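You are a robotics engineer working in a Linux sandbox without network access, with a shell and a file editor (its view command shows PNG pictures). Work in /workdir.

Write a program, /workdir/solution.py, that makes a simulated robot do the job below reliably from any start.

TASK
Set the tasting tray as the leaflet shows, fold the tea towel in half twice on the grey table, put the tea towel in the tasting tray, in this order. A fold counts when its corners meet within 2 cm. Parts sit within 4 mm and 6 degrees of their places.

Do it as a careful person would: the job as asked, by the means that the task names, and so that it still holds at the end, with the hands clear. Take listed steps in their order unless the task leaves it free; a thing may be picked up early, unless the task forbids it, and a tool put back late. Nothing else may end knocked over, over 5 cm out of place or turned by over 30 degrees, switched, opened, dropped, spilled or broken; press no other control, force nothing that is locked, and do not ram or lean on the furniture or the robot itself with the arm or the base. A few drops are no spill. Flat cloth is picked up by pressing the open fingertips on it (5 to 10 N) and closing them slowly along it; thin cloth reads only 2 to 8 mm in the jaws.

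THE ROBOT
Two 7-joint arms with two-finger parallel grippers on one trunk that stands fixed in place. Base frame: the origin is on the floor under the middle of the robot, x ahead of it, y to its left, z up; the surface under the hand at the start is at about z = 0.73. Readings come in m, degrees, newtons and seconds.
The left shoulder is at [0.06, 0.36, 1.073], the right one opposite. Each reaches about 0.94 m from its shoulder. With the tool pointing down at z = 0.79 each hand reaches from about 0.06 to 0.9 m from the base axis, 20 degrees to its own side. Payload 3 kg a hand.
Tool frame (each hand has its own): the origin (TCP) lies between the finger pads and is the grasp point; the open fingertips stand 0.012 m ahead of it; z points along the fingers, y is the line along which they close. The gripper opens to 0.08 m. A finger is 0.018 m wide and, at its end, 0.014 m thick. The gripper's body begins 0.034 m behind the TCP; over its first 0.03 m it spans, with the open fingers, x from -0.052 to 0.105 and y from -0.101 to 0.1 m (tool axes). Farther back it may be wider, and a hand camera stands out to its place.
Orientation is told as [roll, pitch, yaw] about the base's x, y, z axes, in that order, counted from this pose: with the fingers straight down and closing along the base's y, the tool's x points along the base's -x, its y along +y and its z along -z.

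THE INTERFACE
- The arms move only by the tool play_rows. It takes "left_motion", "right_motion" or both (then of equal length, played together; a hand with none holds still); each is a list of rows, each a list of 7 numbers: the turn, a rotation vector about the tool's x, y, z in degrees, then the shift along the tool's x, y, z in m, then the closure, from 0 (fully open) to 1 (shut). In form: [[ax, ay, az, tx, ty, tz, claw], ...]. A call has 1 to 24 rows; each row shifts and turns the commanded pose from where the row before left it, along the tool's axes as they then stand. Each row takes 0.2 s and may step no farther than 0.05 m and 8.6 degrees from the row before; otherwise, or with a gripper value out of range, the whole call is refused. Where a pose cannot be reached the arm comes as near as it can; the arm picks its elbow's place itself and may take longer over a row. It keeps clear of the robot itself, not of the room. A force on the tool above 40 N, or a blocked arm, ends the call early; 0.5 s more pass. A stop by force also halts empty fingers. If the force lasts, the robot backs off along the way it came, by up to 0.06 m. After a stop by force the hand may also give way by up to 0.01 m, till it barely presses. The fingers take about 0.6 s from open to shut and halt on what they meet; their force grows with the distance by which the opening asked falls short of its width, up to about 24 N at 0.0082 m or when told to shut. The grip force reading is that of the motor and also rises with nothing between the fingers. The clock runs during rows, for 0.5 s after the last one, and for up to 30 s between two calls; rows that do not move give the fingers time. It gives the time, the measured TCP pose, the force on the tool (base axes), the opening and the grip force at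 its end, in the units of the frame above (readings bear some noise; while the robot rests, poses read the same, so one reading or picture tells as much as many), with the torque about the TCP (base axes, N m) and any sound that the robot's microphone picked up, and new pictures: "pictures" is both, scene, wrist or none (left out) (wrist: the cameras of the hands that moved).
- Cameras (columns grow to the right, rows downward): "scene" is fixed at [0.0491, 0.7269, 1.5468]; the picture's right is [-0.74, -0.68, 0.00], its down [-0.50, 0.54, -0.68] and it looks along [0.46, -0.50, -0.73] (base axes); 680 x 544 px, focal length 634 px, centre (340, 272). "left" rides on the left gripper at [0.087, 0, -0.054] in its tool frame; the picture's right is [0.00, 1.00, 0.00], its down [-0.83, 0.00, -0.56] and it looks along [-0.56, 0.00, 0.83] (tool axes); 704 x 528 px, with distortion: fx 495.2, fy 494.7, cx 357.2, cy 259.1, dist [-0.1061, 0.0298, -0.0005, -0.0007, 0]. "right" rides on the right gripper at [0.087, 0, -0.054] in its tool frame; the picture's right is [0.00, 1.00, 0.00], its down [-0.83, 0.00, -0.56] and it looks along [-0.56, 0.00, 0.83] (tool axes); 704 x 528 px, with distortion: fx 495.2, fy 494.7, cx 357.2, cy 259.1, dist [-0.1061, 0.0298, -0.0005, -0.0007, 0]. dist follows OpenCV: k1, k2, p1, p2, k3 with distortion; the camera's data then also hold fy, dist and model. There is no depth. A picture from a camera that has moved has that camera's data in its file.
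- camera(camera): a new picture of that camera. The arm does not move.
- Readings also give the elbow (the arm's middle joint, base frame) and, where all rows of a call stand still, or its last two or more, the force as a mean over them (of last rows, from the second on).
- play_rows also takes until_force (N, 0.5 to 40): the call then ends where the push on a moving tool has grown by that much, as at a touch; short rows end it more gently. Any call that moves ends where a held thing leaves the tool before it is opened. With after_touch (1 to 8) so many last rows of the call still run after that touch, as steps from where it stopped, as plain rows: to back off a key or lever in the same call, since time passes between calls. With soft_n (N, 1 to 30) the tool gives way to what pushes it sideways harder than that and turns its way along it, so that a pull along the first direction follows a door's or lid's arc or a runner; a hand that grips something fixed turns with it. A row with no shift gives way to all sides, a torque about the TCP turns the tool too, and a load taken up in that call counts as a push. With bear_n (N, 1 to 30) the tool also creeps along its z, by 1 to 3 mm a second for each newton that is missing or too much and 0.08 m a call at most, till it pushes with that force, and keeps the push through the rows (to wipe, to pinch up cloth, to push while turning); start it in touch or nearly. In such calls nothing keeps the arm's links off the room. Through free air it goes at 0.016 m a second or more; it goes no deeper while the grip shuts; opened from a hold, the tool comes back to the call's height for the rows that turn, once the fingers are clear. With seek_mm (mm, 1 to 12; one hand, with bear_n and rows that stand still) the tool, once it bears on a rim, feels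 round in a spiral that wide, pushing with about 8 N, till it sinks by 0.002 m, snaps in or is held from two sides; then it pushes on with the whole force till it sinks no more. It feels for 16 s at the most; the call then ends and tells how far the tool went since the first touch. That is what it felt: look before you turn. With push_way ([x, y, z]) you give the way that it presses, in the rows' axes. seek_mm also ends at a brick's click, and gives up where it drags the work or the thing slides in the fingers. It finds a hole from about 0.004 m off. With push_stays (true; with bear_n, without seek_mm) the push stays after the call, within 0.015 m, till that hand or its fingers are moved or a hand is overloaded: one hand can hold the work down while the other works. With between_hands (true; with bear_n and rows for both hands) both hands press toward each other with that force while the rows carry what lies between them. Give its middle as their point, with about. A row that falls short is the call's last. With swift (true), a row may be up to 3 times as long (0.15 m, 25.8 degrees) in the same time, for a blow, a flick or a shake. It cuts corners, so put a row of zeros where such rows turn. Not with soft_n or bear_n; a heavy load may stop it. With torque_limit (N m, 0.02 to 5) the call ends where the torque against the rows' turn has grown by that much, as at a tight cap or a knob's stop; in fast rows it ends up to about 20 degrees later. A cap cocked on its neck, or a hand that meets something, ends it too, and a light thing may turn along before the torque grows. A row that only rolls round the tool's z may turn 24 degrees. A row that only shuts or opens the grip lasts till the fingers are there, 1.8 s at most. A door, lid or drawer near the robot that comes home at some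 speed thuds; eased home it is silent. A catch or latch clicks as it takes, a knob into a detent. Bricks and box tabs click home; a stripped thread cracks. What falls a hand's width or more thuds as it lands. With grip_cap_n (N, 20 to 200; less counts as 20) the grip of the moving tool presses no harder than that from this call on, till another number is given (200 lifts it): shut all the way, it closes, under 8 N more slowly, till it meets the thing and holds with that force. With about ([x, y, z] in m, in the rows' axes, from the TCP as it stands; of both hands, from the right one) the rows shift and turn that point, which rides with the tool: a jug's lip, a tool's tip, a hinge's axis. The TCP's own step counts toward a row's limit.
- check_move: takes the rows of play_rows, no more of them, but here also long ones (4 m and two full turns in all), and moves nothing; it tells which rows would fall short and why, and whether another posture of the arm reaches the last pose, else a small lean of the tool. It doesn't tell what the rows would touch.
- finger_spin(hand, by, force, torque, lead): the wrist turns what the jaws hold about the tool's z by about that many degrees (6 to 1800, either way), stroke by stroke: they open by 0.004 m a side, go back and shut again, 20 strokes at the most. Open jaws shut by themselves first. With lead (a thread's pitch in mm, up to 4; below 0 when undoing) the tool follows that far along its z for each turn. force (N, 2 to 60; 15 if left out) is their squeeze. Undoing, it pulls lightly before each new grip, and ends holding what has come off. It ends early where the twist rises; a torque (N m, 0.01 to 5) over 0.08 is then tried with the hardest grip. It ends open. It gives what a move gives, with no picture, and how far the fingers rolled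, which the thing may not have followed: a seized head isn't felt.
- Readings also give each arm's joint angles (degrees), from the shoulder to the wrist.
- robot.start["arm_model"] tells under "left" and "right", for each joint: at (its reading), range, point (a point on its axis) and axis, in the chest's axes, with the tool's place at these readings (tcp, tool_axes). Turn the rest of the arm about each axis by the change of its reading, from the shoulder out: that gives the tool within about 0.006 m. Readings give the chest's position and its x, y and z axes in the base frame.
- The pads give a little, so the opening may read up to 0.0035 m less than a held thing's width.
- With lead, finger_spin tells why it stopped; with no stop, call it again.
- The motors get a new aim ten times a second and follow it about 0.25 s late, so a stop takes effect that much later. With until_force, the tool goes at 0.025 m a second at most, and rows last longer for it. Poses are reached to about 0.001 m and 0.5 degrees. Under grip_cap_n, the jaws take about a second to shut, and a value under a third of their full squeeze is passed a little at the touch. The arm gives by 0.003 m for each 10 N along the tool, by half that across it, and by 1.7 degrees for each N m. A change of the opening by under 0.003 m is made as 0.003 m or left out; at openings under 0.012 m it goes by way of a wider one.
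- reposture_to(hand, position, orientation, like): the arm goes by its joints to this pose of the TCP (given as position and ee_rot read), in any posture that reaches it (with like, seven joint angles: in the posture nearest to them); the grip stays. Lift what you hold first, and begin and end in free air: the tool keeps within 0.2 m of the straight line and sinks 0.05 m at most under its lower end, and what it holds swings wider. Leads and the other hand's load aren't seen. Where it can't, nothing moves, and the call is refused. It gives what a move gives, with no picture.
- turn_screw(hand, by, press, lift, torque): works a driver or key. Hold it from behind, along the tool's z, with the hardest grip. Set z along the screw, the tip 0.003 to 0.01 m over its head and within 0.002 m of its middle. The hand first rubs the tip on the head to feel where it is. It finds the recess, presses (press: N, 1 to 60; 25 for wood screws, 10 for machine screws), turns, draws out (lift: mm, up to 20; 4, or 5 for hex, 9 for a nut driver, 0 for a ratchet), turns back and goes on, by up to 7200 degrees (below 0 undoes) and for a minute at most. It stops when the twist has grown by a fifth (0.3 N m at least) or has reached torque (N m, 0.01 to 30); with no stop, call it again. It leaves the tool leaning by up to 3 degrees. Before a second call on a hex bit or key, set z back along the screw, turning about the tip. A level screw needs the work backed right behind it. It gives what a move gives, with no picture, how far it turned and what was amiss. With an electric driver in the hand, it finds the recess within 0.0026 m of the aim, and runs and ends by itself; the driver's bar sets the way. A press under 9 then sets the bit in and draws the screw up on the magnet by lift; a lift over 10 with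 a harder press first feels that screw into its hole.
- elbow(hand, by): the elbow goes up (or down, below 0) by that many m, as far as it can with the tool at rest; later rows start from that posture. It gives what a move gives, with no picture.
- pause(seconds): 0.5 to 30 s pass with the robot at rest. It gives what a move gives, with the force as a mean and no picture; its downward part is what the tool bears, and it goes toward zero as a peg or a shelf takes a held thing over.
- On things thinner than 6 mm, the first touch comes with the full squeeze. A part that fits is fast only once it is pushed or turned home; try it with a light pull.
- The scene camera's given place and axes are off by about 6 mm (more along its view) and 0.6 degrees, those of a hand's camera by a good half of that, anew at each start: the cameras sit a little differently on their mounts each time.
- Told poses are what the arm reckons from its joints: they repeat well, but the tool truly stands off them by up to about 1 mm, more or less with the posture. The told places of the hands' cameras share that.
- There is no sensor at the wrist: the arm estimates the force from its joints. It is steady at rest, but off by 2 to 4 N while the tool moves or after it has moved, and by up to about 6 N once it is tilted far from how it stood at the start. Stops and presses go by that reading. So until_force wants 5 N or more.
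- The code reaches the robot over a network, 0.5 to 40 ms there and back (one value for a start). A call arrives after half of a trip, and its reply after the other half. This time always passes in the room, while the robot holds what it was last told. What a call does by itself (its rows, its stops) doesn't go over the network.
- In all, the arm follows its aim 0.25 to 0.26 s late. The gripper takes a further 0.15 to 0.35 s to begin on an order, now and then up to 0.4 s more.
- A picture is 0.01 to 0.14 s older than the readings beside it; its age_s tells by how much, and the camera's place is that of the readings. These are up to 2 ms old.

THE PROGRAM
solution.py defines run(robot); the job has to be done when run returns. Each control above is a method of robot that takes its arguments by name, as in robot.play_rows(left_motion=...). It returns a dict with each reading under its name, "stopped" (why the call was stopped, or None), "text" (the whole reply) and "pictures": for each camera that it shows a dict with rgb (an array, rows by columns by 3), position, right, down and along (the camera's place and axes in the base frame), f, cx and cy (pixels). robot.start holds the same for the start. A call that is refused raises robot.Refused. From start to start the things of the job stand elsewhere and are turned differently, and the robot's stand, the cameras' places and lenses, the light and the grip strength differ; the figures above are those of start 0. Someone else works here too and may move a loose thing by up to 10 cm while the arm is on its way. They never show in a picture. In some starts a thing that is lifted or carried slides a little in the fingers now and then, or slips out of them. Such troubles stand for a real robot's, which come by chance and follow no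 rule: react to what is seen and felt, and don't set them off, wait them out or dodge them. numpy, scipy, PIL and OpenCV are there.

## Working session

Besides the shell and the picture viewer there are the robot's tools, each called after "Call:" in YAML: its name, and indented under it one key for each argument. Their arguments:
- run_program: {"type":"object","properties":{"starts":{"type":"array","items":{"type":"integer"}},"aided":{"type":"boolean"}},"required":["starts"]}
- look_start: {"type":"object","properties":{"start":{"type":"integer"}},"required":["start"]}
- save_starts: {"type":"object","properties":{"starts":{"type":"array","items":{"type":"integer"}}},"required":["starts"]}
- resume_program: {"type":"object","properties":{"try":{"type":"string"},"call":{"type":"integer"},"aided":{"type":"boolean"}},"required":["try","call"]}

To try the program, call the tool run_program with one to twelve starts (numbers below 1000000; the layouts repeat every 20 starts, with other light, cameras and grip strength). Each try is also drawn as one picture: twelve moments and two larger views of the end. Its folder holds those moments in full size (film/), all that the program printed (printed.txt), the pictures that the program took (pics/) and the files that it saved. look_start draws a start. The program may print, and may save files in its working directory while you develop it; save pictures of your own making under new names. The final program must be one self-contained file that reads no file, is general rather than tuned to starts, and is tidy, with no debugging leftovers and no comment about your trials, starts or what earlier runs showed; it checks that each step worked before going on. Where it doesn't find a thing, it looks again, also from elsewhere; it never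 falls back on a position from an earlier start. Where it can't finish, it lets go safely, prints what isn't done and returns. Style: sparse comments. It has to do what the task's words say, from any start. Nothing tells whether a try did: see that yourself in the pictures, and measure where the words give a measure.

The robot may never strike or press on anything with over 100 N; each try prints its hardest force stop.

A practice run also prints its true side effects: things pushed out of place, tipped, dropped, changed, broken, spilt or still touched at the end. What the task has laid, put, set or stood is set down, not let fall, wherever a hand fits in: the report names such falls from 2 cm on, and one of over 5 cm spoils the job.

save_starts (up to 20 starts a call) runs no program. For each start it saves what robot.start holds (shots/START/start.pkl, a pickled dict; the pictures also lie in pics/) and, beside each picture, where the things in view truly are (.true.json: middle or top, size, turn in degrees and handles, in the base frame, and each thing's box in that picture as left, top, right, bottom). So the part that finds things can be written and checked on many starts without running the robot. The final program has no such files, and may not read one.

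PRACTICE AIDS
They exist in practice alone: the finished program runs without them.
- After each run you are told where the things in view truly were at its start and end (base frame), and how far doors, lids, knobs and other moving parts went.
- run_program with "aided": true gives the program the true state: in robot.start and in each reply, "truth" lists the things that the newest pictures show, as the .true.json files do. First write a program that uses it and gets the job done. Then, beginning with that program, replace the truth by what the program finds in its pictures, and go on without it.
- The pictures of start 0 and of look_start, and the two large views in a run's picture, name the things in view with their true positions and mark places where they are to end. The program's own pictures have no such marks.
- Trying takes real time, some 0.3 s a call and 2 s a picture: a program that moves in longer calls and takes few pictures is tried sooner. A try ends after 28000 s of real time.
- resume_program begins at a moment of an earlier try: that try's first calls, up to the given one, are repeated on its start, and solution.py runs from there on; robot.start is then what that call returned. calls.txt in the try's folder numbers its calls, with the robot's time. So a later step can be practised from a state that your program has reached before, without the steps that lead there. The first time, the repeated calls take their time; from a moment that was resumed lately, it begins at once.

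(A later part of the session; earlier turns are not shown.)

```bash
cd /workdir && cat src/60_towel.py
```

```text
# ---------------------------------------------------------------- folding the towel

# Axes to lean the hand about: any, the one that keeps both fingertips equally high, and the pinched ridge.
ANY, LEVEL, RIDGE = tuple(range(0, 360, 30)), (90, 270), (0, 180)
FACING = {"left": -90.0, "right": 90.0}
OUTWARD = {"left": np.array([0.0, 1.0]), "right": np.array([0.0, -1.0])}
# A pinch leaves creases, so the fingers keep this far from the corners.
BEAK, FLAP, INSET = 0.058, 0.047, 0.029


@dataclass
class Grip:
    xy: np.ndarray
    yaw: float
    opening: float = 0.05
    still: tuple = (0.0, 0.0)


def sides(corners):
    """Lengths of the left, far, right and near side."""
    return np.linalg.norm(np.roll(corners, -1, 0) - corners, axis=1)


def crease(corners):
    """(middle, heading, length) of the line that best folds the left corners onto the right ones, and each half's length."""
    middle, spans = corners.mean(0), corners[:2] - corners[:1:-1]
    offset = (corners[1] + corners[2] - corners[0] - corners[3]) / 2
    guess = heading(offset)
    turn = min(np.arange(guess - 10, guess + 10, 0.1), key=lambda t: (offset @ way(t + 90)) ** 2 + np.mean((spans @ way(t)) ** 2))
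    return middle, turn, np.linalg.norm(offset), np.linalg.norm(spans, axis=1).mean() / 2


def splay(gap):
    """The pitch that keeps the wrists apart."""
    return -19 * ramp(gap, 0.27, 0.17)


def pair(middle, stages):
    """Both hands on one ridge, cameras outward, at each (height, gap, way from the right hand to the left)."""
    paths = {hand: [] for hand in HANDS}
    for height, gap, turn in stages:
        for hand, yaw in (("left", turn - 180), ("right", turn)):
            paths[hand].append((at(np.asarray(middle) - gap / 2 * way(yaw), height), tool(yaw, splay(gap))))
    return paths


def abreast(y, gap, places):
    """Points for both hands, side by side, at each (x, height)."""
    return {hand: [at(np.array([x, y]) + gap / 2 * OUTWARD[hand], z) for x, z in places] for hand in HANDS}


class TowelFolder:
    def __init__(self, bench):
        self.bench, self.arms = bench, bench.arms
        self.folds = 0
        self.spreads = 0
        self.slides = 0
        self.lined_up = False
        self.place = bench.tray.spot(0.13, 0.5)

    # The free part of the table: from its near edge to the leaflet, and leftwards from the tray.
    @property
    def near(self):
        edge = self.bench.near_edge
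        return edge[0] + edge[1] * (self.right + 0.3) if edge else self.bench.tray.row[0] - 0.093

    @property
    def far(self):
        feet = [self.bench.leaflet_x(self.right + y) for y in (0.05, 0.45)] if self.bench.leaflet else []
        return min(feet + [self.near + 0.42])

    @property
    def right(self):
        return max(self.bench.tray.spot(ahead, 0.105)[1] for ahead in (-0.04, 0.32))

    @property
    def lane(self):
        return float(np.clip(0.52, self.near + 0.17, self.far - 0.17))

    def centre_line(self, room):
        """Where both arms work easily on something that needs this much room from the tray."""
        return max(self.right + room, np.interp(self.near, (0.25, 0.47), (-0.02, 0.08)))

    def posture(self, hand, point, yaw, bearings=ANY, pitch=0.0):
        """(cost, axes) with the least lean that the arm needs here, about one of these axes."""
        body = hand_points(0.05)
        body = body[body[:, 2] < -0.03]
        best = (np.inf, None)
        for lean in range(0, 41 if bearings == LEVEL else 76, 5):
            if lean / 40 > best[0]:
                break
            for bearing in bearings if lean else (0,):
                axes = Rotation.from_rotvec(np.radians(lean) * np.r_[way(yaw + bearing), 0]).as_matrix() @ tool(yaw, pitch)
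                effort = strain(hand, point, axes)
                cost = lean / (15 if bearings == LEVEL else 40) + effort ** 2 + 10 * max(0.0, effort - 0.7)
                if cost < best[0]:
                    points = body @ axes.T + point
                    over = points[points[:, 0] > self.near - 0.01, 2].min(initial=2) - TABLE
                    cost += 10 * ramp(min(self.bench.room(points), over), 0.01, -0.01)
                    best = min(best, (cost, axes), key=lambda b: b[0])
        return best

    def yaw(self, hand):
        return heading(self.arms.axes(hand)[:, 1]) - 90

    def holding(self, hand):
        return self.arms.opening[hand] == 0 and 0.0008 < self.arms.width(hand) < 0.025

    def lead(self, paths, yaws, step=0.03, bearings=ANY, pitch=0.0):
        """Carry the towel along straight legs."""
        poses = {hand: [] for hand in paths}
        last = {hand: self.arms.point(hand) for hand in paths}
        for goals in zip(*paths.values()):
            count = int(max(np.linalg.norm(goal - last[hand]) for hand, goal in zip(paths, goals)) / 0.15) + 1
            for hand, goal in zip(paths, goals):
                points = np.linspace(last[hand], goal, count + 1)[1:]
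                poses[hand] += [(p, self.posture(hand, p, yaws[hand], bearings, pitch)[1]) for p in points]
                last[hand] = goal
        self.carry(poses, step)

    def carry(self, poses, step):
        stopped = self.arms.follow(poses, step)
        if stopped or not all(map(self.holding, poses)):
            raise Trouble(f"the towel was not carried through ({stopped})")
        if any(np.linalg.norm(self.arms.point(hand) - path[-1][0]) > 0.02 for hand, path in poses.items()):
            raise Trouble("a hand fell short with the towel")

    def press(self, hand, depth):
        """Feel down for the cloth and press on it."""
        arms = self.arms
        if not arms.move(hand, at(arms.point(hand), 0.004), step=0.004, until_force=8):
            raise Trouble("the fingers did not reach the towel")
        arms.shift([hand], -depth * UP)
        note("   press", hand, round((arms.point(hand)[2] - TABLE) * 1e3, 1), arms.force(hand), arms.now[hand + "_ee_rot"])

    def work_fingers(self, openings, still):
        """Open or shut slowly while pressing; a stop by force halts the fingers, so go on after it."""
        for _ in range(3):
            stroke = max(abs(self.arms.width(hand) - opening) for hand, opening in openings.items())
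            if not self.arms.grip_each(openings, int(stroke / 0.005) + 1 if np.any(list(still.values())) else 3, still):
                break
            note("  halted", [self.arms.width(h) for h in openings])
        self.arms.grip_each(openings)

    def bite(self, depth, still):
        """Press, shut the fingers and lift a little; still tells for each hand which finger keeps its place."""
        arms, hands = self.arms, list(still)
        for hand in hands:
            self.press(hand, depth)
        self.work_fingers(dict.fromkeys(hands, 0.0), still)
        arms.shift(hands, 0.02 * UP, 0.005)
        note("  pinched", [arms.width(h) for h in hands])
        if not all(map(self.holding, hands)):
            raise Trouble("the towel is not in the fingers")

    def pinch(self, grips, pile=0.025, depth=0.0025):
        """Pinch up the cloth; pile is how high it may lie there."""
        arms = self.arms
        for hand, grip in grips.items():
            arms.opening[hand] = grip.opening
            axes = self.posture(hand, at(grip.xy, 0.013), grip.yaw, LEVEL)[1]
            self.bench.travel(hand, at(grip.xy, pile + 0.05), axes, step=0.048)
            arms.move(hand, at(grip.xy, pile + 0.015), axes, 0.02)
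        self.bite(depth, {hand: grip.still for hand, grip in grips.items()})

    def tip_grip(self, hand, tip):
        """A ridge that runs towards the tip does not bend it over."""
        xy = tip.point + BEAK * tip.inward
        yaw = min((wrap(heading(tip.inward) + turn) for turn in (0, 180)),
                  key=lambda y: self.posture(hand, at(xy, 0.013), y, LEVEL)[0] + abs(wrap(y - FACING[hand])) / 200)
        note("  tip", hand, (tip.point * 1e3).round(), round(tip.angle), round(yaw))
        return {hand: Grip(xy, yaw)}

    def lift_off(self, hands):
        self.arms.follow({h: [(p, self.posture(h, p, self.yaw(h))[1])] for h in hands for p in [self.arms.point(h) + 0.07 * UP]}, 0.02)

    def let_go(self, hands):
        self.arms.grip(hands, 0.045)
        self.lift_off(hands)

    def cloth_at(self, hand, xy, distance, yaw=0.0):
        view = self.bench.look_at(hand, at(xy + 0.11 * distance * way(yaw)), distance, yaw)
        return Cloth(view, Grid.around(xy, 0.42, 0.001), self.bench.tray)

    def look(self):
        """The whole towel, with both hands clear of it."""
        bench = self.bench
        elsewhere = [bench.tray.spot(*spot) for spot in ((0.13, 0.5), (0.18, 0.05), (0.2, 0.75), (0.0, 0.3), (0.35, 0.3))]
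        for xy in [self.place] + elsewhere:
            for distance in ((0.52, 0.42, 0.34)[self.folds], 0.56, 0.62):
                hand, other = HANDS if xy[1] > self.right + 0.03 else HANDS[::-1]
                if dist(self.arms.point(other), PARK[other]) > 0.02:
                    bench.park(other)
                cloth = self.cloth_at(hand, xy, distance)
                if cloth.area < 0.004:
                    break
                self.place = xy = cloth.middle
                if cloth.whole or distance > 0.6:
                    return cloth
        raise Trouble("the towel was not found")

    def fetch(self, cloth):
        """Bring the towel over from the tray's side."""
        self.bench.park("left")
        self.pinch({"right": Grip(cloth.deepest(), 90.0, 0.04)}, 0.06)
        above = at((self.lane, self.right + 0.3), 0.45)
        self.lead({"right": [at(self.arms.point("right"), 0.45), above, at(above, 0.07)]}, FACING)
        self.let_go(["right"])
        self.place = above[:2]

    def trail(self, sense):
        """Let the towel hang from the left hand and draw it out along the table; the tip of its tail is a corner."""
        start = np.array([self.lane, self.right + 0.39 - 0.31 * sense])
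        end = start + [0, 0.62 * sense]
        held = self.arms.point("left")
        self.lead({"left": [at((3 * held[:2] + start) / 4, 0.3), at(start, 0.56)]}, FACING, 0.04)
        self.arms.wait(1.0)
        rec(self, "hang")
        arc = ((0.12, 0.51), (0.32, 0.42), (0.46, 0.3), (0.56, 0.16), (0.62, 0.04))
        self.lead({"left": [at(start + [0, run * sense], height) for run, height in arc]}, FACING, 0.035)
        self.place = end - [0, 0.22 * sense]
        if sense < 0:
            self.let_go(["left"])
        for back in (0.42, 0.28):
            cloth = self.cloth_at("right" if sense > 0 else "left", end - [0, back * sense], 0.46, 20 * sense)
            tail = cloth.farthest(end)
            rec(self, "tail", tail=tail.point, length=dist(tail.point, end), angle=tail.angle)
            if cloth.area > 0.004 and dist(tail.point, end) > back - 0.12:
                return tail, dist(tail.point, end)
        raise Trouble("the towel's tail was not seen")

    def open_out(self, cloth):
        """Get hold of two opposite corners and lay the towel down as two triangles."""
        if self.posture("left", at(cloth.deepest(), 0.013), -90, LEVEL)[0] > 4:
            return self.fetch(cloth)
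        first = {"left": Grip(cloth.deepest(), -45.0, 0.035)} if self.folds else self.tip_grip("left", cloth.farthest(cloth.middle + [0.05, 0]))
        self.pinch(first, 0.04)
        self.folds = self.spreads = self.slides = 0
        for least in (0.42, 0.4, 0.33):
            self.pinch(self.tip_grip("left", self.trail(-1)[0]))
            tail, length = self.trail(1)
            if length > least:
                break
            self.bench.park("right")
            self.let_go(["left"])
            self.pinch(self.tip_grip("left", tail))
        else:
            raise Trouble("the towel does not hang out")
        self.pinch(self.tip_grip("right", tail))
        gap = min(dist(*map(self.arms.point, HANDS)) + 0.005, np.hypot(LONG, SHORT) - 2 * BEAK)
        y, end = self.centre_line(0.125 + gap / 2), np.clip(0.36, self.near + 0.05, self.far - 0.29)
        self.lead({hand: [self.arms.point(hand) + 0.08 * UP] for hand in HANDS}, {hand: self.yaw(hand) for hand in HANDS})
        self.lead(abreast(y, gap, [(self.lane, 0.32), (self.far - 0.03, 0.3)]), FACING)
        self.arms.wait(0.5)
        rec(self, "diagonal", gap=gap)
        self.lead(abreast(y, gap, self.downhill(end, 0.025)), FACING)
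        self.let_go(HANDS)
        self.place = np.array([end + 0.12, y])

    def downhill(self, end, height):
        """From before the leaflet towards the robot, gently at first so that the tail trails."""
        return [(end + (self.far - 0.03 - end) * run, height + (0.27 - height) * drop)
                for run, drop in ((1, 1), (0.68, 0.8), (0.38, 0.54), (0.14, 0.24), (0, 0))]

    def over_edge(self, y, gap, hang, yaws, end, height, pitch=0.0):
        """Let the cloth down in front of the table and draw it over the edge, so that its tail cannot tuck under."""
        self.lead(abreast(y, gap, [(self.near - 0.035, hang + 0.05)]), yaws, 0.03, RIDGE, pitch)
        self.arms.wait(0.5)
        reach = hang - 0.06
        places = [(-0.03, reach), (0.5 * reach, max(0.6 * reach, height + 0.03)), (reach, height + 0.018), (end, height)]
        self.lead(abreast(y, gap, [(self.near + x, z) for x, z in places]), yaws, 0.02, RIDGE, pitch)

    def edge_grip(self, cloth, hand, tip, along, side):
        """Near this end of a long edge, which runs along from it with the towel on that side."""
        ring = cloth.outline[np.abs(np.linalg.norm(cloth.outline - tip, axis=1) - BEAK) < 0.002]
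        border = unit(ring[(ring @ side).argmax()] - tip) if len(ring) else side
        if border @ along < 0.45:
            return Grip(tip + INSET * along + FLAP * side, heading(along))
        inward = -np.sign(normal(border) @ side) * normal(border)
        return Grip(tip + BEAK * border + 0.01 * inward, heading(border), 0.036, inward)

    def spread(self, cloth, ends, side):
        """Hang the towel from a long edge and lay it flat, the same face up."""
        arms = self.arms
        self.spreads += 1
        right, left = sorted(ends, key=lambda p: p[1])
        along = unit(left - right)
        grips = {"left": self.edge_grip(cloth, "left", left, -along, side), "right": self.edge_grip(cloth, "right", right, along, side)}
        self.pinch(grips)
        rec(self, "edge", grips={h: [g.xy, g.yaw, g.opening] for h, g in grips.items()})
        line = arms.point("left") - arms.point("right")
        gap, onward = np.linalg.norm(line), -np.sign(side[0])
        yaws = {hand: self.yaw(hand) + 90 - heading(line) for hand in HANDS}
        y, hang = self.centre_line(0.27), SHORT - FLAP
        self.lead({hand: [arms.point(hand) + np.r_[0.05 * side, 0.12]] for hand in HANDS}, {hand: self.yaw(hand) for hand in HANDS})
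        self.lead(abreast(y, gap, [(self.lane, 0.33)]), yaws)
        arms.wait(0.5)
        rec(self, "hung")
        for hand in HANDS: arms.look(hand)
        if onward > 0:
            end = self.near + 0.26
            self.over_edge(y, gap, hang, yaws, 0.24, 0.065)
        else:
            end = np.clip(0.36, self.near + 0.1, self.far - 0.28)
            self.lead(abreast(y, gap, [(self.far - 0.03, 0.3)] + self.downhill(end + 0.02, 0.065)), yaws)
        rec(self, "drawn")
        # A step back on the way down turns the free flap outward.
        self.lead(abreast(y, gap, [(end - back * onward, z) for back, z in ((0.055, 0.028), (0.05, 0.021), (0.0, 0.021))]), yaws, 0.012, LEVEL)
        rec(self, "laid")
        for hand in HANDS: arms.look(hand)
        for hand in HANDS:
            self.press(hand, 0.002)
        self.work_fingers(dict.fromkeys(HANDS, 0.052), dict.fromkeys(HANDS, (-onward, 0.0)))
        self.lift_off(HANDS)
        self.place = np.array([end - 0.08 * onward, y])

    def slide(self, hand, xy, yaw, goals):
        """Press the open fingers on the cloth and slide it through these (xy, yaw)."""
        arms = self.arms
        arms.opening[hand] = 0.08
        self.bench.travel(hand, at(xy, 0.07), tool(yaw), step=0.048)
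        arms.move(hand, at(xy, 0.035), tool(yaw), 0.02)
        self.press(hand, 0.001)
        height = arms.point(hand)[2] - TABLE
        arms.follow({hand: [(at(p, height), tool(turned)) for p, turned in goals]}, 0.012)
        note("   slid", arms.force(hand))
        arms.shift([hand], 0.07 * UP, 0.02)

    def fold(self, corners):
        """Pinch a ridge between the left and the right half, let both hang, and lay them down one on the other."""
        arms = self.arms
        opening, depth = ((0.05, 0.0025), (V["open2"], V["depth2"]))[self.folds]
        middle, turn, width, half = crease(corners)
        gap = width - 2 * INSET
        arms.opening = dict.fromkeys(HANDS, opening)
        arms.follow({hand: [(at(arms.point(hand), 0.3), tool(FACING[hand] - 45))] for hand in HANDS}, 0.048)
        arms.follow({hand: [(p + np.r_[0.12 * OUTWARD[hand], 0.05], axes), (p, axes), (at(p, 0.07), axes)]
                     for hand, [(p, axes)] in pair(middle, [(0.2, gap, turn)]).items()})
        goal = pair(middle, [(0.034, gap, turn)])
        for _ in range(2):
            stopped = arms.follow(goal, 0.02)
            if not stopped and all(dist(arms.point(hand), goal[hand][0][0]) < 0.002 for hand in HANDS):
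                break
        else:
            raise Trouble("the hands did not reach the fold")
        self.bite(depth, dict.fromkeys(HANDS, (0.0, 0.0)))
        rec(self, "held")
        self.folds += 1
        gap = dist(*map(arms.point, HANDS)) + 0.001
        y = self.centre_line(0.14 + gap / 2)
        self.carry(pair(middle, [(half + 0.045, gap, turn)]), 0.02)
        self.carry(pair((middle[0], (y + middle[1]) / 2), [(half + 0.05, gap, 45), (half + 0.05, gap, 90)]), 0.03)
        rec(self, "hung")
        self.over_edge(y, gap, half, FACING, half + 0.025, 0.022, splay(gap))
        rec(self, "laid")
        self.place, self.lined_up = np.array([self.near + 0.03 + half / 2, y]), False
        arms.grip(HANDS, 0.02)
        arms.shift(HANDS, np.array([0.04, 0, 0.002]), 0.01)
        arms.shift(HANDS, 0.08 * UP)

    def line_up(self, corners):
        """Slide the packet beside the tray, with its last fold towards the tray."""
        tray, middle = self.bench.tray, corners.mean(0)
        facing = heading(corners[1] + corners[2] - corners[0] - corners[3])
        self.place, self.lined_up = tray.spot(0.175, 0.22), True
        self.bench.park("left")
        self.slide("right", middle, facing + 180, [((middle + self.place) / 2 + [0, 0.02], tray.yaw + 90), (self.place, tray.yaw + 90)])

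    def put_in_tray(self, corners):
        """Take the packet by its last fold and draw it over the tray's side."""
        arms, tray = self.arms, self.bench.tray
        onward = unit(corners[2] + corners[3] - corners[0] - corners[1])
        self.bench.park("left")
        self.pinch({"right": Grip((corners[2] + corners[3]) / 2 - 0.019 * onward, heading(onward) + 90, 0.05, -onward)}, depth=0.003)
        rec(self, "held")
        self.place = tray.spot(0.185, 0)
        path = [at(tray.spot(0.185, left), height) for left, height in ((0.18, 0.09), (0.12, 0.09), (0.03, 0.07), (-0.05, 0.03))]
        self.lead({"right": path}, {"right": tray.yaw}, 0.015)
        arms.grip(["right"], 0.025)
        arms.shift(["right"], np.r_[0.018 * way(tray.yaw - 90), 0.004], 0.006)
        arms.shift(["right"], 0.07 * UP, 0.02)

    def is_rectangle(self, cloth, corners, width, length, slack, ragged):
        turn = heading(corners[0] + corners[1] - corners[2] - corners[3]) - 90
        return (cloth.whole and abs(turn) < 20 and cloth.raggedness(corners) < ragged
                and np.abs(sides(corners) - [width, length] * 2).max() < slack)

    def step(self):
        """Look, and do what the towel's shape calls for; returns whether it lies folded in the tray."""
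        cloth = self.look()
        corners = cloth.corners()
        note("LOOK", self.folds, "area %.4f" % cloth.area, cloth.whole, (sides(corners) * 1e3).round(), "rag %.0f" % (cloth.raggedness(corners) * 1e3), spy(self, False))
        rec(self, "look", False, corners=corners, folds=self.folds, area=cloth.area, rag=cloth.raggedness(corners))
        if self.folds == 2 and self.bench.tray.gap(cloth.middle) < -0.05:
            return True
        if self.folds == 2 and self.lined_up and self.is_rectangle(cloth, corners, LONG / 2, SHORT / 2, 0.05, 0.04):
            self.put_in_tray(corners)
        elif self.folds == 2 and self.is_rectangle(cloth, corners, SHORT / 2, LONG / 2, 0.05, 0.04):
            self.line_up(corners)
        elif self.folds == 1 and self.is_rectangle(cloth, corners, LONG / 2, SHORT, 0.04, 0.04):
            self.fold(corners)
        elif self.is_rectangle(cloth, corners, SHORT, LONG, 0.022, V["rag"]):
            self.folds = 0
            self.fold(corners)
        elif not self.folds and self.spreads < 3 and (edge := cloth.long_edge()):
            self.spread(cloth, *edge)
        else:
            self.open_out(cloth)
        return False

    def recover(self):
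        """Lower what is held onto the table and get the hands clear."""
        arms = self.arms
        held = [hand for hand in HANDS if self.holding(hand)]
        if held:
            middle = np.mean([arms.point(hand) for hand in held], axis=0)
            self.place = np.array([self.lane, np.clip(middle[1], self.right + 0.27, self.right + 0.45)])
            by = self.place - middle[:2]
            for height in (max(middle[2] - TABLE, 0.3), 0.06) if middle[2] > TABLE + 0.1 or middle[0] < self.near + 0.1 else ():
                arms.follow({h: [(p, self.posture(h, p, self.yaw(h))[1])] for h in held for p in [at(arms.point(h)[:2] + by, height)]}, 0.03)
                by = np.zeros(2)
        low = [hand for hand in HANDS if arms.point(hand)[2] < TABLE + 0.1]
        if low:
            self.let_go(low)
        for hand in HANDS:
            arms.untangle(hand)

    def run(self):
        for _ in range(40):
            try:
                if self.step():
                    return
            except Trouble as trouble:
                note("TROUBLE", trouble)
                self.recover()
        raise Trouble("the towel could not be folded")
```

```bash
cd /workdir && cat src/50_cloth.py
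```

```text
# ---------------------------------------------------------------- seeing the towel

LONG, SHORT = 0.44, 0.29


def normal(v):
    return np.array([-v[1], v[0]])


def disc(radius):
    return cv2.getStructuringElement(cv2.MORPH_ELLIPSE, (2 * radius + 1,) * 2)


@dataclass
class Tip:
    point: np.ndarray
    inward: np.ndarray
    angle: float


class Cloth:
    """The towel's outline on a level plane, as one picture shows it."""

    def __init__(self, view, grid, tray, height=0.003):
        self.grid = grid
        rgb, valid = view.chart(grid, height)
        r, b = hues(blur(rgb, 1.0))
        grey = valid & (is_grey(r, b) > 0.5) & (rgb.mean(2) > 35)
        r, b = (v - (np.median(v[grey]) if grey.sum() > 2000 else 0) for v in (r, b))
        green = (-(r + b) / 2).astype(np.float32)
        local = tray.local(grid.points())
        allowed = valid & ~((local[..., 0] < 0.045) & (local[..., 1] < 0.125)) & (rgb.max(2) > 14)
        deep = allowed & (green > 0.15) & (r < -0.12) & (b < -0.05)
        deep = cv2.morphologyEx(deep.astype(np.uint8), cv2.MORPH_OPEN, disc(2))
        beside = cv2.dilate(deep, disc(12))
        bare = grey & (beside == 0) & (np.abs(green) < 0.05)
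        green -= cv2.blur(green * bare, (81, 81)) / (cv2.blur(bare.astype(np.float32), (81, 81)) + 0.01)
        # The pale stripes are only a little greener than the table.
        pale = allowed & (green > np.maximum(0.038, 0.45 * cv2.dilate(green * deep, disc(2)))) & (r < 0.05)
        mask = cv2.morphologyEx(pale.astype(np.uint8) & beside, cv2.MORPH_OPEN, disc(1))
        mask = cv2.morphologyEx(mask, cv2.MORPH_CLOSE, disc(7))
        contours = cv2.findContours(mask, cv2.RETR_EXTERNAL, cv2.CHAIN_APPROX_NONE)[0]
        contour = max(contours, key=cv2.contourArea, default=np.zeros((1, 1, 2), np.int32))
        self.mask = cv2.drawContours(np.zeros_like(mask), [contour], 0, 1, -1)
        self.area = self.mask.sum() * grid.cell ** 2
        self.middle = grid.xy(ndimage.center_of_mass(self.mask))
        self.outline = ndimage.gaussian_filter1d(grid.xy(contour[:, 0, ::-1]), 1.5, axis=0, mode="wrap")
        self.seen = grid.read(cv2.erode(np.pad(valid[1:-1, 1:-1], 1).astype(np.uint8), disc(3)), self.outline) > 0.5
        self.whole = self.seen.mean() > 0.985
        a, c = slopes(blur(np.log(rgb[..., 0] + 8), 1.0))
        weave = (a + 1j * c) ** 4 / (a * a + c * c + 1e-6) ** 1.5 * cv2.erode(self.mask, disc(3))
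        self.weave = [blur(v, 9) for v in (weave.real, weave.imag, np.abs(weave))]

    def covers(self, xy):
        return self.grid.read(self.mask, np.asarray(xy)) > 0.5

    def tips(self):
        """The outline's convex corners."""
        points = self.outline
        before, after = (np.roll(points, n, 0) - points for n in (28, -28))
        before, after = (v / (np.linalg.norm(v, axis=1)[:, None] + 1e-9) for v in (before, after))
        angle = np.degrees(np.arccos(np.clip((before * after).sum(1), -1, 1)))
        angle[~self.covers(points + 0.006 * (before + after)) | ~self.seen] = 180
        sharp = (angle < 130) & (angle == ndimage.minimum_filter1d(angle, 61, mode="wrap"))
        return [Tip(points[k], unit(before[k] + after[k]), angle[k]) for k in np.nonzero(sharp)[0]]

    def farthest(self, origin):
        """The outline's tip that lies farthest from this point."""
        point = self.outline[np.linalg.norm(self.outline - origin[:2], axis=1).argmax()]
        ring = point + 0.055 * np.array([way(turn) for turn in range(0, 360, 3)])
        inside = self.covers(ring)
        return Tip(point, unit((ring[inside] - point).sum(0) + 0.01 * (self.middle - point)), 360 * inside.mean())

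    def deepest(self):
        return self.grid.xy(np.unravel_index(cv2.distanceTransform(self.mask, cv2.DIST_L2, 3).argmax(), self.mask.shape))

    def checks(self, points):
        """The way that the checks run at these points, as a fourfold angle in complex form."""
        real, imag, total = (self.grid.read(v, points) for v in self.weave)
        return (real + 1j * imag) / (total + 1e-3)

    def long_edge(self):
        """(ends, way into the towel) of the neatest long edge that lies on top, across the table; the checks run with it."""
        best = (np.inf, None)
        for corner, end in permutations(self.tips(), 2):
            along, length = unit(end.point - corner.point), dist(corner.point, end.point)
            side = np.sign(corner.inward @ normal(along)) * normal(along)
            if (70 < corner.angle < 122 and 0.4 < corner.inward @ along < 0.9 and end.inward @ along < -0.3
                    and abs(along[1]) > 0.6 and 0.8 * LONG < length < 1.06 * LONG):
                ways = self.checks(corner.point + 0.028 * side + np.arange(0.04, 0.27, 0.01)[:, None] * along)
                first = ways[:5].mean()
                parallel = (first / complex(*along) ** 4).real / (abs(first) + 0.02)
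                steady = (ways[11:].mean() * first.conjugate()).real / (abs(first) + 0.1)
                flaws = abs(length - LONG) / 0.02 + sum(max(0, tip.angle - 98) for tip in (corner, end)) / 15 + 0.3 * side[0]
                note("   edge", (corner.point * 1e3).round(), (end.point * 1e3).round(), round(steady, 2), round(parallel, 2), round(flaws, 2))
                if parallel > 0.84 and steady > 0.38:
                    best = min(best, (flaws, ((corner.point, end.point), side)), key=lambda e: e[0])
        return best[1]

    def side(self, start, end):
        """The outline near the start of this side, as a line (point, direction)."""
        along = unit(end - start)
        run, off = (self.outline - start) @ along, (self.outline - start) @ normal(along)
        step = np.roll(self.outline, 5, 0) - np.roll(self.outline, -5, 0)
        near = (run > 0.012) & (run < 0.08) & (np.abs(off) < 0.03) & self.seen
        near &= np.abs(step @ along) > 2 * np.abs(step @ normal(along))
        if near.sum() < 15:
            return None
        middle = np.median(self.outline[near], axis=0)
        if np.ptp(run[near]) < 0.04:
            return middle, along
        line = cv2.fitLine((self.outline[near] * 1e3).astype(np.float32), cv2.DIST_L1, 0, 0.01, 0.01).ravel()
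        return line[2:] / 1e3, line[:2].astype(float)

    def corner(self, guess, first, second):
        """Where the two sides meet that run from about here in these directions, or None."""
        for _ in range(2):
            lines = [self.side(guess, guess + direction) for direction in (first, second)]
            if not all(lines) or abs(lines[0][1] @ normal(lines[1][1])) < 0.5:
                return None
            (p, u), (q, v) = lines
            guess = p + u * ((q - p) @ normal(v)) / (u @ normal(v))
        return guess

    def corners(self):
        """Near left, far left, far right and near right, taking the outline for a rectangle."""
        box = cv2.boxPoints(cv2.minAreaRect((self.outline * 1e3).astype(np.float32))).astype(float) / 1e3
        middle = box.mean(0)
        box = sorted(box, key=lambda p: -heading(p - middle))
        box = [self.outline[((self.outline - middle) @ (unit(box[k] - box[k - 1]) + unit(box[k] - box[k - 3]))).argmax()]
               for k in range(4)]
        fitted = [self.corner(box[k], box[k - 1] - box[k], box[k - 3] - box[k]) for k in range(4)]
        return np.array([rough if fine is None else fine for rough, fine in zip(box, fitted)])

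    def raggedness(self, corners):
        """How far the outline and the figure of these corners part."""
        figure = np.concatenate([np.linspace(corners[k - 1], corners[k], 150) for k in range(4)])
        gaps = np.linalg.norm(figure[:, None] - self.outline[::2], axis=2)
        return float(max(gaps.min(0).max(), gaps.min(1).max()))
```

```bash
cd /workdir && cat src/30_arms.py
```

```text
# ---------------------------------------------------------------- the arms

def hand_points(width):
    """The hand with its camera, in the tool's axes."""
    tip = block((-0.009, 0.009), (width / 2, width / 2 + 0.014), (-0.005, 0.012))
    root = block((-0.012, 0.012), (width / 2 + 0.008, width / 2 + 0.026), (-0.034, -0.014))
    return np.r_[tip, root, tip * [1, -1, 1], root * [1, -1, 1],
                 block((-0.026, 0.026), (-0.103, 0.103), (-0.034, -0.034)),
                 block((-0.03, 0.03), (-0.103, 0.103), (-0.11, -0.07), 0.04),
                 block((-0.053, -0.026), (-0.019, 0.019), (-0.08, -0.043), 0.013),
                 block((0.072, 0.112), (-0.016, 0.016), (-0.08, -0.044), 0.014),
                 block((0.03, 0.07), (0, 0), (-0.07, -0.07), 0.02),
                 block((-0.05, 0.05), (-0.05, 0.05), (-0.26, -0.11), 0.05)]


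def strain(hand, point, axes):
    """0 where the arm stands easily, over 1 where it cannot stand."""
    reach = point - 0.207 * axes[:, 2] - SHOULDER[hand]
    outward = unit(reach - axes[:, 2] * (reach @ axes[:, 2]))
    span = np.linalg.norm(reach - 0.088 * outward)
    twist = np.degrees(np.arctan2(np.cross(-axes[:, 0], outward) @ axes[:, 2], -axes[:, 0] @ outward))
    inward = twist if hand == "right" else -twist
    return max(0.0, (0.29 - span) / 0.075, (span - 0.64) / 0.07, (-inward - 85) / 28, (inward - 120) / 50)


def own_yaw(hand, yaw):
    """This yaw, counted within the range of the hand's last joint."""
    middle = 50 if hand == "right" else -50
    return middle + wrap(yaw - middle)


def between(a, b, t):
    turn = Rotation.from_matrix(a[1].T @ b[1]).as_rotvec()
    return a[0] + (b[0] - a[0]) * t, a[1] @ Rotation.from_rotvec(turn * t).as_matrix()


class Arms:
    def __init__(self, robot):
        self.robot, self.now = robot, robot.start
        self.opening = {h: 0.08 if self.width(h) > 0.07 else 0.0 for h in HANDS}
        self.mount = {h: np.zeros(6) for h in HANDS}
        self.lens = {h: np.linalg.inv(frame(*self.pose(h))) @ camera_frame(self.now["pictures"][h]) for h in HANDS}

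    def point(self, hand):
        return np.array(self.now[hand + "_position"], float)

    def axes(self, hand):
        roll, pitch, yaw = self.now[hand + "_ee_rot"]
        return tool(yaw, pitch, roll)

    def pose(self, hand):
        return self.point(hand), self.axes(hand)

    def width(self, hand):
        return self.now[hand + "_gripper_width"]

    def force(self, hand):
        return np.array(self.now[hand + "_contact_force"], float)

    def look(self, hand):
        picture = self.robot.camera(camera=hand)["pictures"][hand]
        return View(picture, self.lens[hand], self.width(hand), self.mount[hand])

    def play(self, rows, **options):
        """Play rows for each hand; returns why they stopped early, if they did."""
        for k in range(0, len(next(iter(rows.values()))), 24):
            motions = {hand + "_motion": some[k:k + 24] for hand, some in rows.items()}
            self.now = self.robot.play_rows(pictures="none", **motions, **options)
            if self.now["stopped"]:
                return self.now["stopped"]
        return None

    def follow(self, paths, step=0.04, **options):
        """Lead each hand through its (point, axes) poses, in step with the other."""
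        last = {hand: self.pose(hand) for hand in paths}
        rows = {hand: [] for hand in paths}
        for goals in zip(*paths.values()):
            legs = {hand: (last[hand], (np.asarray(p, float), axes)) for hand, (p, axes) in zip(paths, goals)}
            count = int(np.ceil(max(max(np.linalg.norm(b[0] - a[0]) / step, 1e-3,
                                        np.degrees(Rotation.from_matrix(a[1].T @ b[1]).magnitude()) / 8)
                                    for a, b in legs.values())))
            for hand, leg in legs.items():
                for k in range(count):
                    (p, axes), (q, turned) = between(*leg, k / count), between(*leg, (k + 1) / count)
                    turn = Rotation.from_matrix(axes.T @ turned).as_rotvec(degrees=True)
                    rows[hand].append([*turn.tolist(), *((q - p) @ axes).tolist(), 1 - self.opening[hand] / 0.08])
                last[hand] = leg[1]
        return self.play(rows, **options)

    def move(self, hand, point, axes=None, step=0.04, **options):
        return self.follow({hand: [(point, self.axes(hand) if axes is None else axes)]}, step, **options)

    def shift(self, hands, by, step=0.04, **options):
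        return self.follow({h: [(self.point(h) + by, self.axes(h))] for h in hands}, step, **options)

    def settle(self, hand, point, axes, step=0.02):
        for _ in range(3):
            stopped = self.move(hand, point, axes, step)
            if stopped or np.linalg.norm(self.point(hand) - point) < 0.0007:
                return stopped
        return None

    def grip(self, hands, opening, rows=1):
        return self.grip_each(dict.fromkeys(hands, opening), rows)

    def grip_each(self, openings, rows=1, still=None):
        """Set each hand's opening; the finger on the side that its still points to keeps its place."""
        steps = {}
        for hand, opening in openings.items():
            side = np.sign(np.dot(still[hand], self.axes(hand)[:2, 1])) if still else 0
            widths = np.linspace(min(self.width(hand), 0.08), opening, rows + 1)
            steps[hand] = [[0.0, 0.0, 0.0, 0.0, float((a - b) / 2 * side), 0.0, float(np.clip(1 - b / 0.08, 0, 1))]
                           for a, b in zip(widths, widths[1:])]
            self.opening[hand] = opening
        return self.play(steps)

    def wait(self, seconds):
        self.now = self.robot.pause(seconds=seconds)

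    def untangle(self, hand):
        """Near its limits an arm swings the elbow out and keeps it there; bring it back in free air."""
        joints = self.now[hand + "_joint angles"]
        if abs(joints[2]) > 60 or abs(joints[0]) > 90:
            try:
                self.now = self.robot.reposture_to(hand=hand, position=PARK[hand].tolist(), orientation=[0, 0, 0],
                                                   like=[0, -20, 0, 140, 0, 60, 0])
            except self.robot.Refused:
                pass


class Bench:
    """What is known of the table, and how to move over it."""

    def __init__(self, robot):
        self.arms = Arms(robot)
        self.tray = None
        self.near_edge = None
        self.leaflet = None
        self.loose = {}
        self.seated = []

    def foot_of(self, part):
        return at(self.tray.pocket(part.pocket), part.seat) if part in self.seated else self.loose.get(part)

    def leaflet_x(self, y):
        return self.leaflet[0] + self.leaflet[1] * y

    def room(self, points, without=()):
        """The least gap between these points and the things on the table."""
        height, gaps = points[:, 2] - TABLE, [np.ones(len(points))]
        for part in LEAFLET_ORDER:
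            foot = self.foot_of(part)
            if foot is not None and part not in without:
                gaps.append(np.maximum(np.linalg.norm(points[:, :2] - foot[:2], axis=1) - part.radius,
                                       points[:, 2] - foot[2] - part.height))
        if self.tray and "tray" not in without:
            local = self.tray.local(points)
            gaps.append(np.maximum(self.tray.gap(points), height - np.where(local[:, 0] > 0.04, WALL, DECK)))
        if self.leaflet and self.tray:
            before = (self.leaflet_x(points[:, 1]) + 0.5 * height - points[:, 0]) * 0.89 - 0.004
            gaps.append(np.max([before, height - 0.27, 0.11 - self.tray.local(points)[:, 1]], axis=0))
        return float(np.min(gaps))

    def travel(self, hand, point, axes, load=None, without=(), margin=0.012, step=0.04):
        """Go up, across and down, as low as clears everything; it ends higher if there is no room."""
        arms = self.arms
        body = hand_points(max(arms.width(hand), arms.opening[hand]))
        body = body if load is None else np.r_[body, load]
        point = np.array(point, float)
        while self.room(body @ axes.T + point, without) < min(margin, 0.008) and point[2] < 1.12:
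            point[2] += 0.004
        start, goal = arms.pose(hand), (point, axes)
        detours = [0.0] if load is None or dist(start[0], point) < 0.1 else [0.0, 0.05, 0.1]
        sideways = np.cross(UP, unit((point - start[0]) * [1, 1, 0])) * np.sign(start[0][1] - point[1])
        yaws = [own_yaw(hand, heading(r[:, 1]) - 90) for r in (start[1], axes)]

        def route(level, detour):
            a, b = ((np.r_[p[:2], max(p[2], level)], r) for p, r in (start, goal))
            if np.ptp(yaws) > 165:
                return [a, ((a[0] + b[0]) / 2, tool(np.mean(yaws))), b]
            return [a] + [(p + detour * sideways, r) for p, r in (between(a, b, t) for t in (0.3, 0.8)) if detour] + [b]

        def clear(poses):
            for a, b in zip(poses, poses[1:]):
                turn = np.degrees(Rotation.from_matrix(a[1].T @ b[1]).magnitude())
                for t in np.linspace(0, 1, int(max(dist(a[0], b[0]) / 0.012, turn / 6)) + 2):
                    p, r = between(a, b, t)
                    if self.room(body @ r.T + p, without) <= margin:
                        return False
            return True

        routes = (route(level, d) for level in np.arange(min(start[0][2], point[2]), 1.12, 0.01) for d in detours)
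        path = next(filter(clear, routes), route(1.12, 0.0))
        path = ([path[0]] * 2 if path[0][0][2] > start[0][2] + 0.002 else []) + path[1:]
        path += [path[-1], goal] if path[-1][0][2] > point[2] + 0.002 else []
        stopped = arms.follow({hand: path}, step)
        if stopped or np.linalg.norm(arms.point(hand) - point) > 0.012:
            raise Trouble(f"the {hand} hand did not arrive ({stopped})")

    def park(self, hand):
        self.travel(hand, PARK[hand], tool())
        self.arms.untangle(hand)

    def viewpoint(self, hand, target, distance, yaw=0.0, pitch=30.0):
        """A pose with the target in the middle of the hand's picture."""
        def cost(pose, change):
            tight = ramp(self.room(hand_points(0.08) @ pose[1].T + pose[0]), 0.03, 0.0)
            return change + 3 * strain(hand, *pose) ** 2 + 9 * tight

        options = []
        for turn in (0, -20, 20):
            for lean in range(-15, 56, 5):
                axes = tool(yaw + turn, lean)
                pose = (target - axes @ (LENS + distance * LENS_AXIS), axes)
                options.append((cost(pose, abs(lean - pitch) / 30 + abs(turn) / 30), pose))
        return min(options, key=lambda o: o[0])[1]

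    def look_at(self, hand, target, distance, yaw=0.0, pitch=30.0):
        self.arms.opening[hand] = 0.08
        self.travel(hand, *self.viewpoint(hand, target, distance, yaw, pitch), margin=0.025, step=0.048)
        return self.arms.look(hand)

    def find_tray(self):
        places = [(0.5, -0.33), (0.42, -0.42), (0.62, -0.3), (0.4, -0.15), (0.6, -0.55), (0.55, 0.0), (0.45, -0.65)]
        for xy in ([self.tray.row] if self.tray else []) + places:
            view = self.look_at("right", at(xy), 0.48)
            score, tray = spot_tray(view, Grid.around(xy, 0.36, 0.001), self.seated)
            note("tray", round(score, 2), tray)
            if score > 0.5:
                self.tray = tray
                return view
        raise Trouble("the tray was not found")

    def note_borders(self, view):
        low = self.tray.spot(0, 0.12) - [0.22, 0]
        edge, leaflet = spot_borders(view, Grid(low, low + [0.7, 0.55], 0.001))
        self.near_edge, self.leaflet = edge or self.near_edge, leaflet or self.leaflet

    def calibrate(self, hand, views, marks_in, layout, slack):
        """Fit the camera's offset on its mount; marks_in(view) gives the points of the layout that a view shows."""
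        mount = self.arms.mount[hand]
        counts = {}
        for depth in (0.0, -0.005, 0.005, -0.01, 0.01):
            mount[:] = [0, 0, depth, 0, 0, 0]
            counts[depth] = sum(len(marks_in(view)) for view in views)
            if counts[depth] >= 2.5 * len(views):
                break
        mount[2] = max(counts, key=counts.get)
        for _ in range(2):
            marks = [marks_in(view) for view in views]
            if sum(len(m) > 1 for m in marks) < len(views) - 1:
                return False
            fitted, misfit = fit_mount(list(zip(views, marks)), mount, layout, slack)
            note("mount", hand, np.round(fitted * 1e3, 1), round(misfit, 2), [len(m) for m in marks], counts)
            if misfit > 1.5:
                return False
            mount[:] = fitted
        return True

    def calibrate_right(self):
        """On the tray's pockets."""
        for _ in range(3):
            views = [self.find_tray()]
            views += [self.look_at("right", at(self.tray.row, DECK), distance, yaw, 15)
                      for yaw, distance in ((75, 0.24), (-75, 0.24), (0, 0.2))]
            layout = {k: at(self.tray.pocket(k), DECK) for k in range(3)}
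            if self.calibrate("right", views, lambda view: fit_pockets(view, self.tray)[1], layout, 0.05):
                self.tray = fit_pockets(views[-1], self.tray)[0] or self.tray
                return
        raise Trouble("the views of the tray do not agree")

    def calibrate_left(self):
        """On the loose parts, whose places the right hand's camera has given."""
        self.park("right")
        known = {part: foot + UP * part.face[0][0] for part, foot in self.loose.items()}
        target = np.mean(sorted(known.values(), key=lambda p: dist(p, SHOULDER["left"]))[:3], axis=0)
        views = [self.look_at("left", target, distance, yaw, 15) for yaw, distance in ((0, 0.42), (-100, 0.27), (-30, 0.25))]

        def marks_in(view):
            feet = {part: fit_part(view, part, foot) for part, foot in self.loose.items() if view.sees(known[part])}
            return {part: foot + UP * part.face[0][0] for part, foot in feet.items()
                    if foot is not None and dist(foot, known[part]) < 0.025}

        self.calibrate("left", views, marks_in, known, 0.002)
        self.park("left")
```

```bash
cd /workdir && cat src/00_head.py && cat dev/dbg.py && cat dev/r2.py && cat rx && cat rs && cat mk && cat show
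```

```text
"""Set the tasting tray, fold the tea towel in half twice and put it in the tray."""
from dataclasses import dataclass
from itertools import permutations

import cv2
import numpy as np
from scipy import ndimage
from scipy.optimize import least_squares
from scipy.spatial.transform import Rotation

TABLE = 0.73
HANDS = ("left", "right")
SHOULDER = {"left": np.array([0.06, 0.36, 1.073]), "right": np.array([0.06, -0.36, 1.073])}
PARK = {"left": np.array([0.42, 0.45, 1.1]), "right": np.array([0.42, -0.42, 1.1])}
LENS = np.array([0.087, 0.0, -0.054])
LENS_AXIS = np.array([-0.56, 0.0, 0.83])
UP = np.array([0.0, 0.0, 1.0])


class Trouble(Exception):
    """A step did not work; it may be tried again."""


def unit(v):
    v = np.asarray(v, float)
    return v / max(np.linalg.norm(v), 1e-9)


def dist(a, b):
    return float(np.linalg.norm(np.asarray(a)[:2] - np.asarray(b)[:2]))


def at(xy, height=0.0):
    """The point at this height over the table."""
    return np.array([xy[0], xy[1], TABLE + height])


def heading(v):
    return float(np.degrees(np.arctan2(v[1], v[0])))


def way(degrees):
    return np.array([np.cos(np.radians(degrees)), np.sin(np.radians(degrees))])


def wrap(degrees):
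    return (degrees + 180) % 360 - 180


def spin(degrees):
    return Rotation.from_euler("z", degrees, degrees=True).as_matrix()


def tool(yaw=0.0, pitch=0.0, roll=0.0):
    return Rotation.from_euler("xyz", [roll, pitch, yaw], degrees=True).as_matrix() @ np.diag([-1.0, 1.0, -1.0])


def frame(point, axes):
    return np.r_[np.c_[axes, point], [[0, 0, 0, 1]]]


def carried(matrix, points):
    return points @ matrix[:3, :3].T + matrix[:3, 3]


def ramp(value, low, high):
    return np.clip((value - low) / (high - low), 0, 1)


def block(x, y, z, step=0.008):
    """Points that fill a box."""
    axes = [np.linspace(a, b, int(np.ceil(abs(b - a) / step)) + 1) for a, b in (x, y, z)]
    return np.stack(np.meshgrid(*axes), -1).reshape(-1, 3)




import time as _time, pickle as _pickle
_log = open("log.txt", "w", buffering=1)
_trace = open("trace.txt", "w", buffering=1)
_t0 = _time.time()
_n = [0, 0.0]
np.set_printoptions(suppress=True, linewidth=200, legacy="1.25")
def note(*a):
    print("%4.0f %4.0f #%d" % (_time.time() - _t0, _n[1], _n[0]), *a, file=_log)
class Traced:
    def __init__(self, robot):
        self._r = robot; self.start = robot.start; self.Refused = robot.Refused; self.truth = {}
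        self._see(robot.start)
        try: _pickle.dump(Arms(robot).lens, open("lens.pkl", "wb"))
        except Exception: pass
    def _see(self, r):
        for t in r.get("truth") or []:
            if "centre" in t or t["name"] not in self.truth: self.truth[t["name"]] = t
    def __getattr__(self, name):
        f = getattr(self._r, name)
        def g(**k):
            r = f(**k); _n[0] += 1; self.last = r; _n[1] = r.get("time", _n[1]); self._see(r)
            s = "#%d %.1f %s " % (_n[0], _n[1], name)
            for h in ("left", "right"):
                if h + "_motion" in k:
                    m = np.array(k[h + "_motion"])
                    s += "%s[%d %s c%.2f] p%s r%s f%s w%.4f g%.0f " % (h[0].upper(), len(m), (m[:, 3:6].sum(0) * 1e3).round(1), m[-1, 6], np.array(r[h + "_position"]), np.array(r[h + "_ee_rot"]), np.array(r[h + "_contact_force"]), r[h + "_gripper_width"], r[h + "_grip_force"])
            s += str({a: b for a, b in k.items() if "motion" not in a and a != "pictures"}) + " " + str(r.get("stopped") or "")
            extra = [l for l in r.get("text", "").splitlines() if l.strip() and not l.startswith(("left_", "right_", "time", "chest", "stopped", "right joints", "left joints"))]
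            print(s, *([] if name == "camera" else extra), file=_trace)
            return r
        return g
TRUE = dict(zip([p.name for p in LEAFLET_ORDER], ['tasting cup', 'infuser basket', 'cup lid', 'sand timer', 'leaf caddy', 'caddy lid']))
def spy(folder, shot=True):
    robot = folder.arms.robot
    if not robot.truth: return ""
    if shot: robot.camera(camera="scene")
    t = robot.truth.get("tea towel")
    if not t or "own_corners" not in t: return "?"
    c = np.array(t["own_corners"])
    return "T%s o%.2f S%d/%d" % (str((c * 1e3 - [0, 0, 730]).round().astype(int).tolist()).replace(" ", ""), t["lies_open"], round(max(np.linalg.norm(p - q) for p in c for q in c) * 1e3), round(max(dist(p, q) for p in c for q in c) * 1e3))
import json as _json
_data = open("data.txt", "w", buffering=1)
V = {}
def rec(folder, tag, shot=True, **k):
    robot = folder.arms.robot
    if shot and robot.truth: robot.camera(camera="scene")
    t = robot.truth.get("tea towel") or {}
    A = folder.arms
    d = dict(tag=tag, n=_n[0], t=_n[1], T=t.get("own_corners"), top=t.get("top_z"), **{h: A.point(h).tolist() + A.now[h + "_ee_rot"] + [A.width(h)] for h in HANDS}, **k)
    print(_json.dumps(d, default=lambda a: np.asarray(a).tolist()), file=_data)
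def draw_variants(rng):
    for k, o in CHOICES.items(): V[k] = o[rng.integers(len(o))]
def run(robot):
    bench = Bench(Traced(robot))
    try:
        bench.park("left")
        bench.calibrate_right()
        setter = TraySetter(bench)
        setter.survey(CUP)
        bench.calibrate_left()
        setter.run()
        _pickle.dump((bench.tray.row, bench.tray.yaw, bench.near_edge, bench.leaflet, bench.arms.mount, _n[0]), open("state.pkl", "wb"))
        f = TowelFolder(bench); t0 = _n[1]; done = 0
        note("TRAYDONE", bench.near_edge, bench.leaflet)
        rng = np.random.default_rng(int(abs(bench.tray.row[0]) * 1e7) % 100000); draw_variants(rng)
        while _n[1] - t0 < BUDGET + 100 * f.folds and done < CYCLES:
            try:
                if f.step():
                    done += 1; note("CYCLE", done)
                    if done < CYCLES: f.fetch(f.look())
            except Trouble as t:
                note("TROUBLE", t); f.recover()
    except Trouble as t:
        note("GAVE UP", t)
#!/bin/bash
# rx FILE [python]: build a resume experiment
cd /workdir; echo "RUN='012_start3'; $2" > /tmp/cfg.py; ./mk dev/dbg.py dev/states.py $1 /tmp/cfg.py
#!/bin/bash
# rs RUN STEPS [extra python]: build a towel-only resume program
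cd /workdir; echo "RUN='$1'; STEPS=$2; $3" > /tmp/cfg.py; ./mk dev/dbg.py dev/states.py dev/x1.py /tmp/cfg.py
#!/bin/bash
# usage: ./mk [extra files]  -> solution.py ; lib.py holds the sources without extras
cd /workdir; cat src/*.py > dev/lib.py; cat src/*.py "$@" > solution.py; python3 -m py_compile solution.py
#!/bin/bash
python3 dev/dat.py $1; grep ' W ' runs/$1/log.txt; n=$(grep "camera': 'right'" runs/$1/trace.txt | cut -d' ' -f1 | tr -d '#' | tail -${2:-6} | paste -sd,); python3 dev/zoom.py ${3:-3} 100 $1@$n; python3 -c "
import cv2; i=cv2.imread('view/a.png'); cv2.imwrite('view/a.png',cv2.resize(i,None,fx=.7,fy=.7,interpolation=cv2.INTER_AREA))"
```

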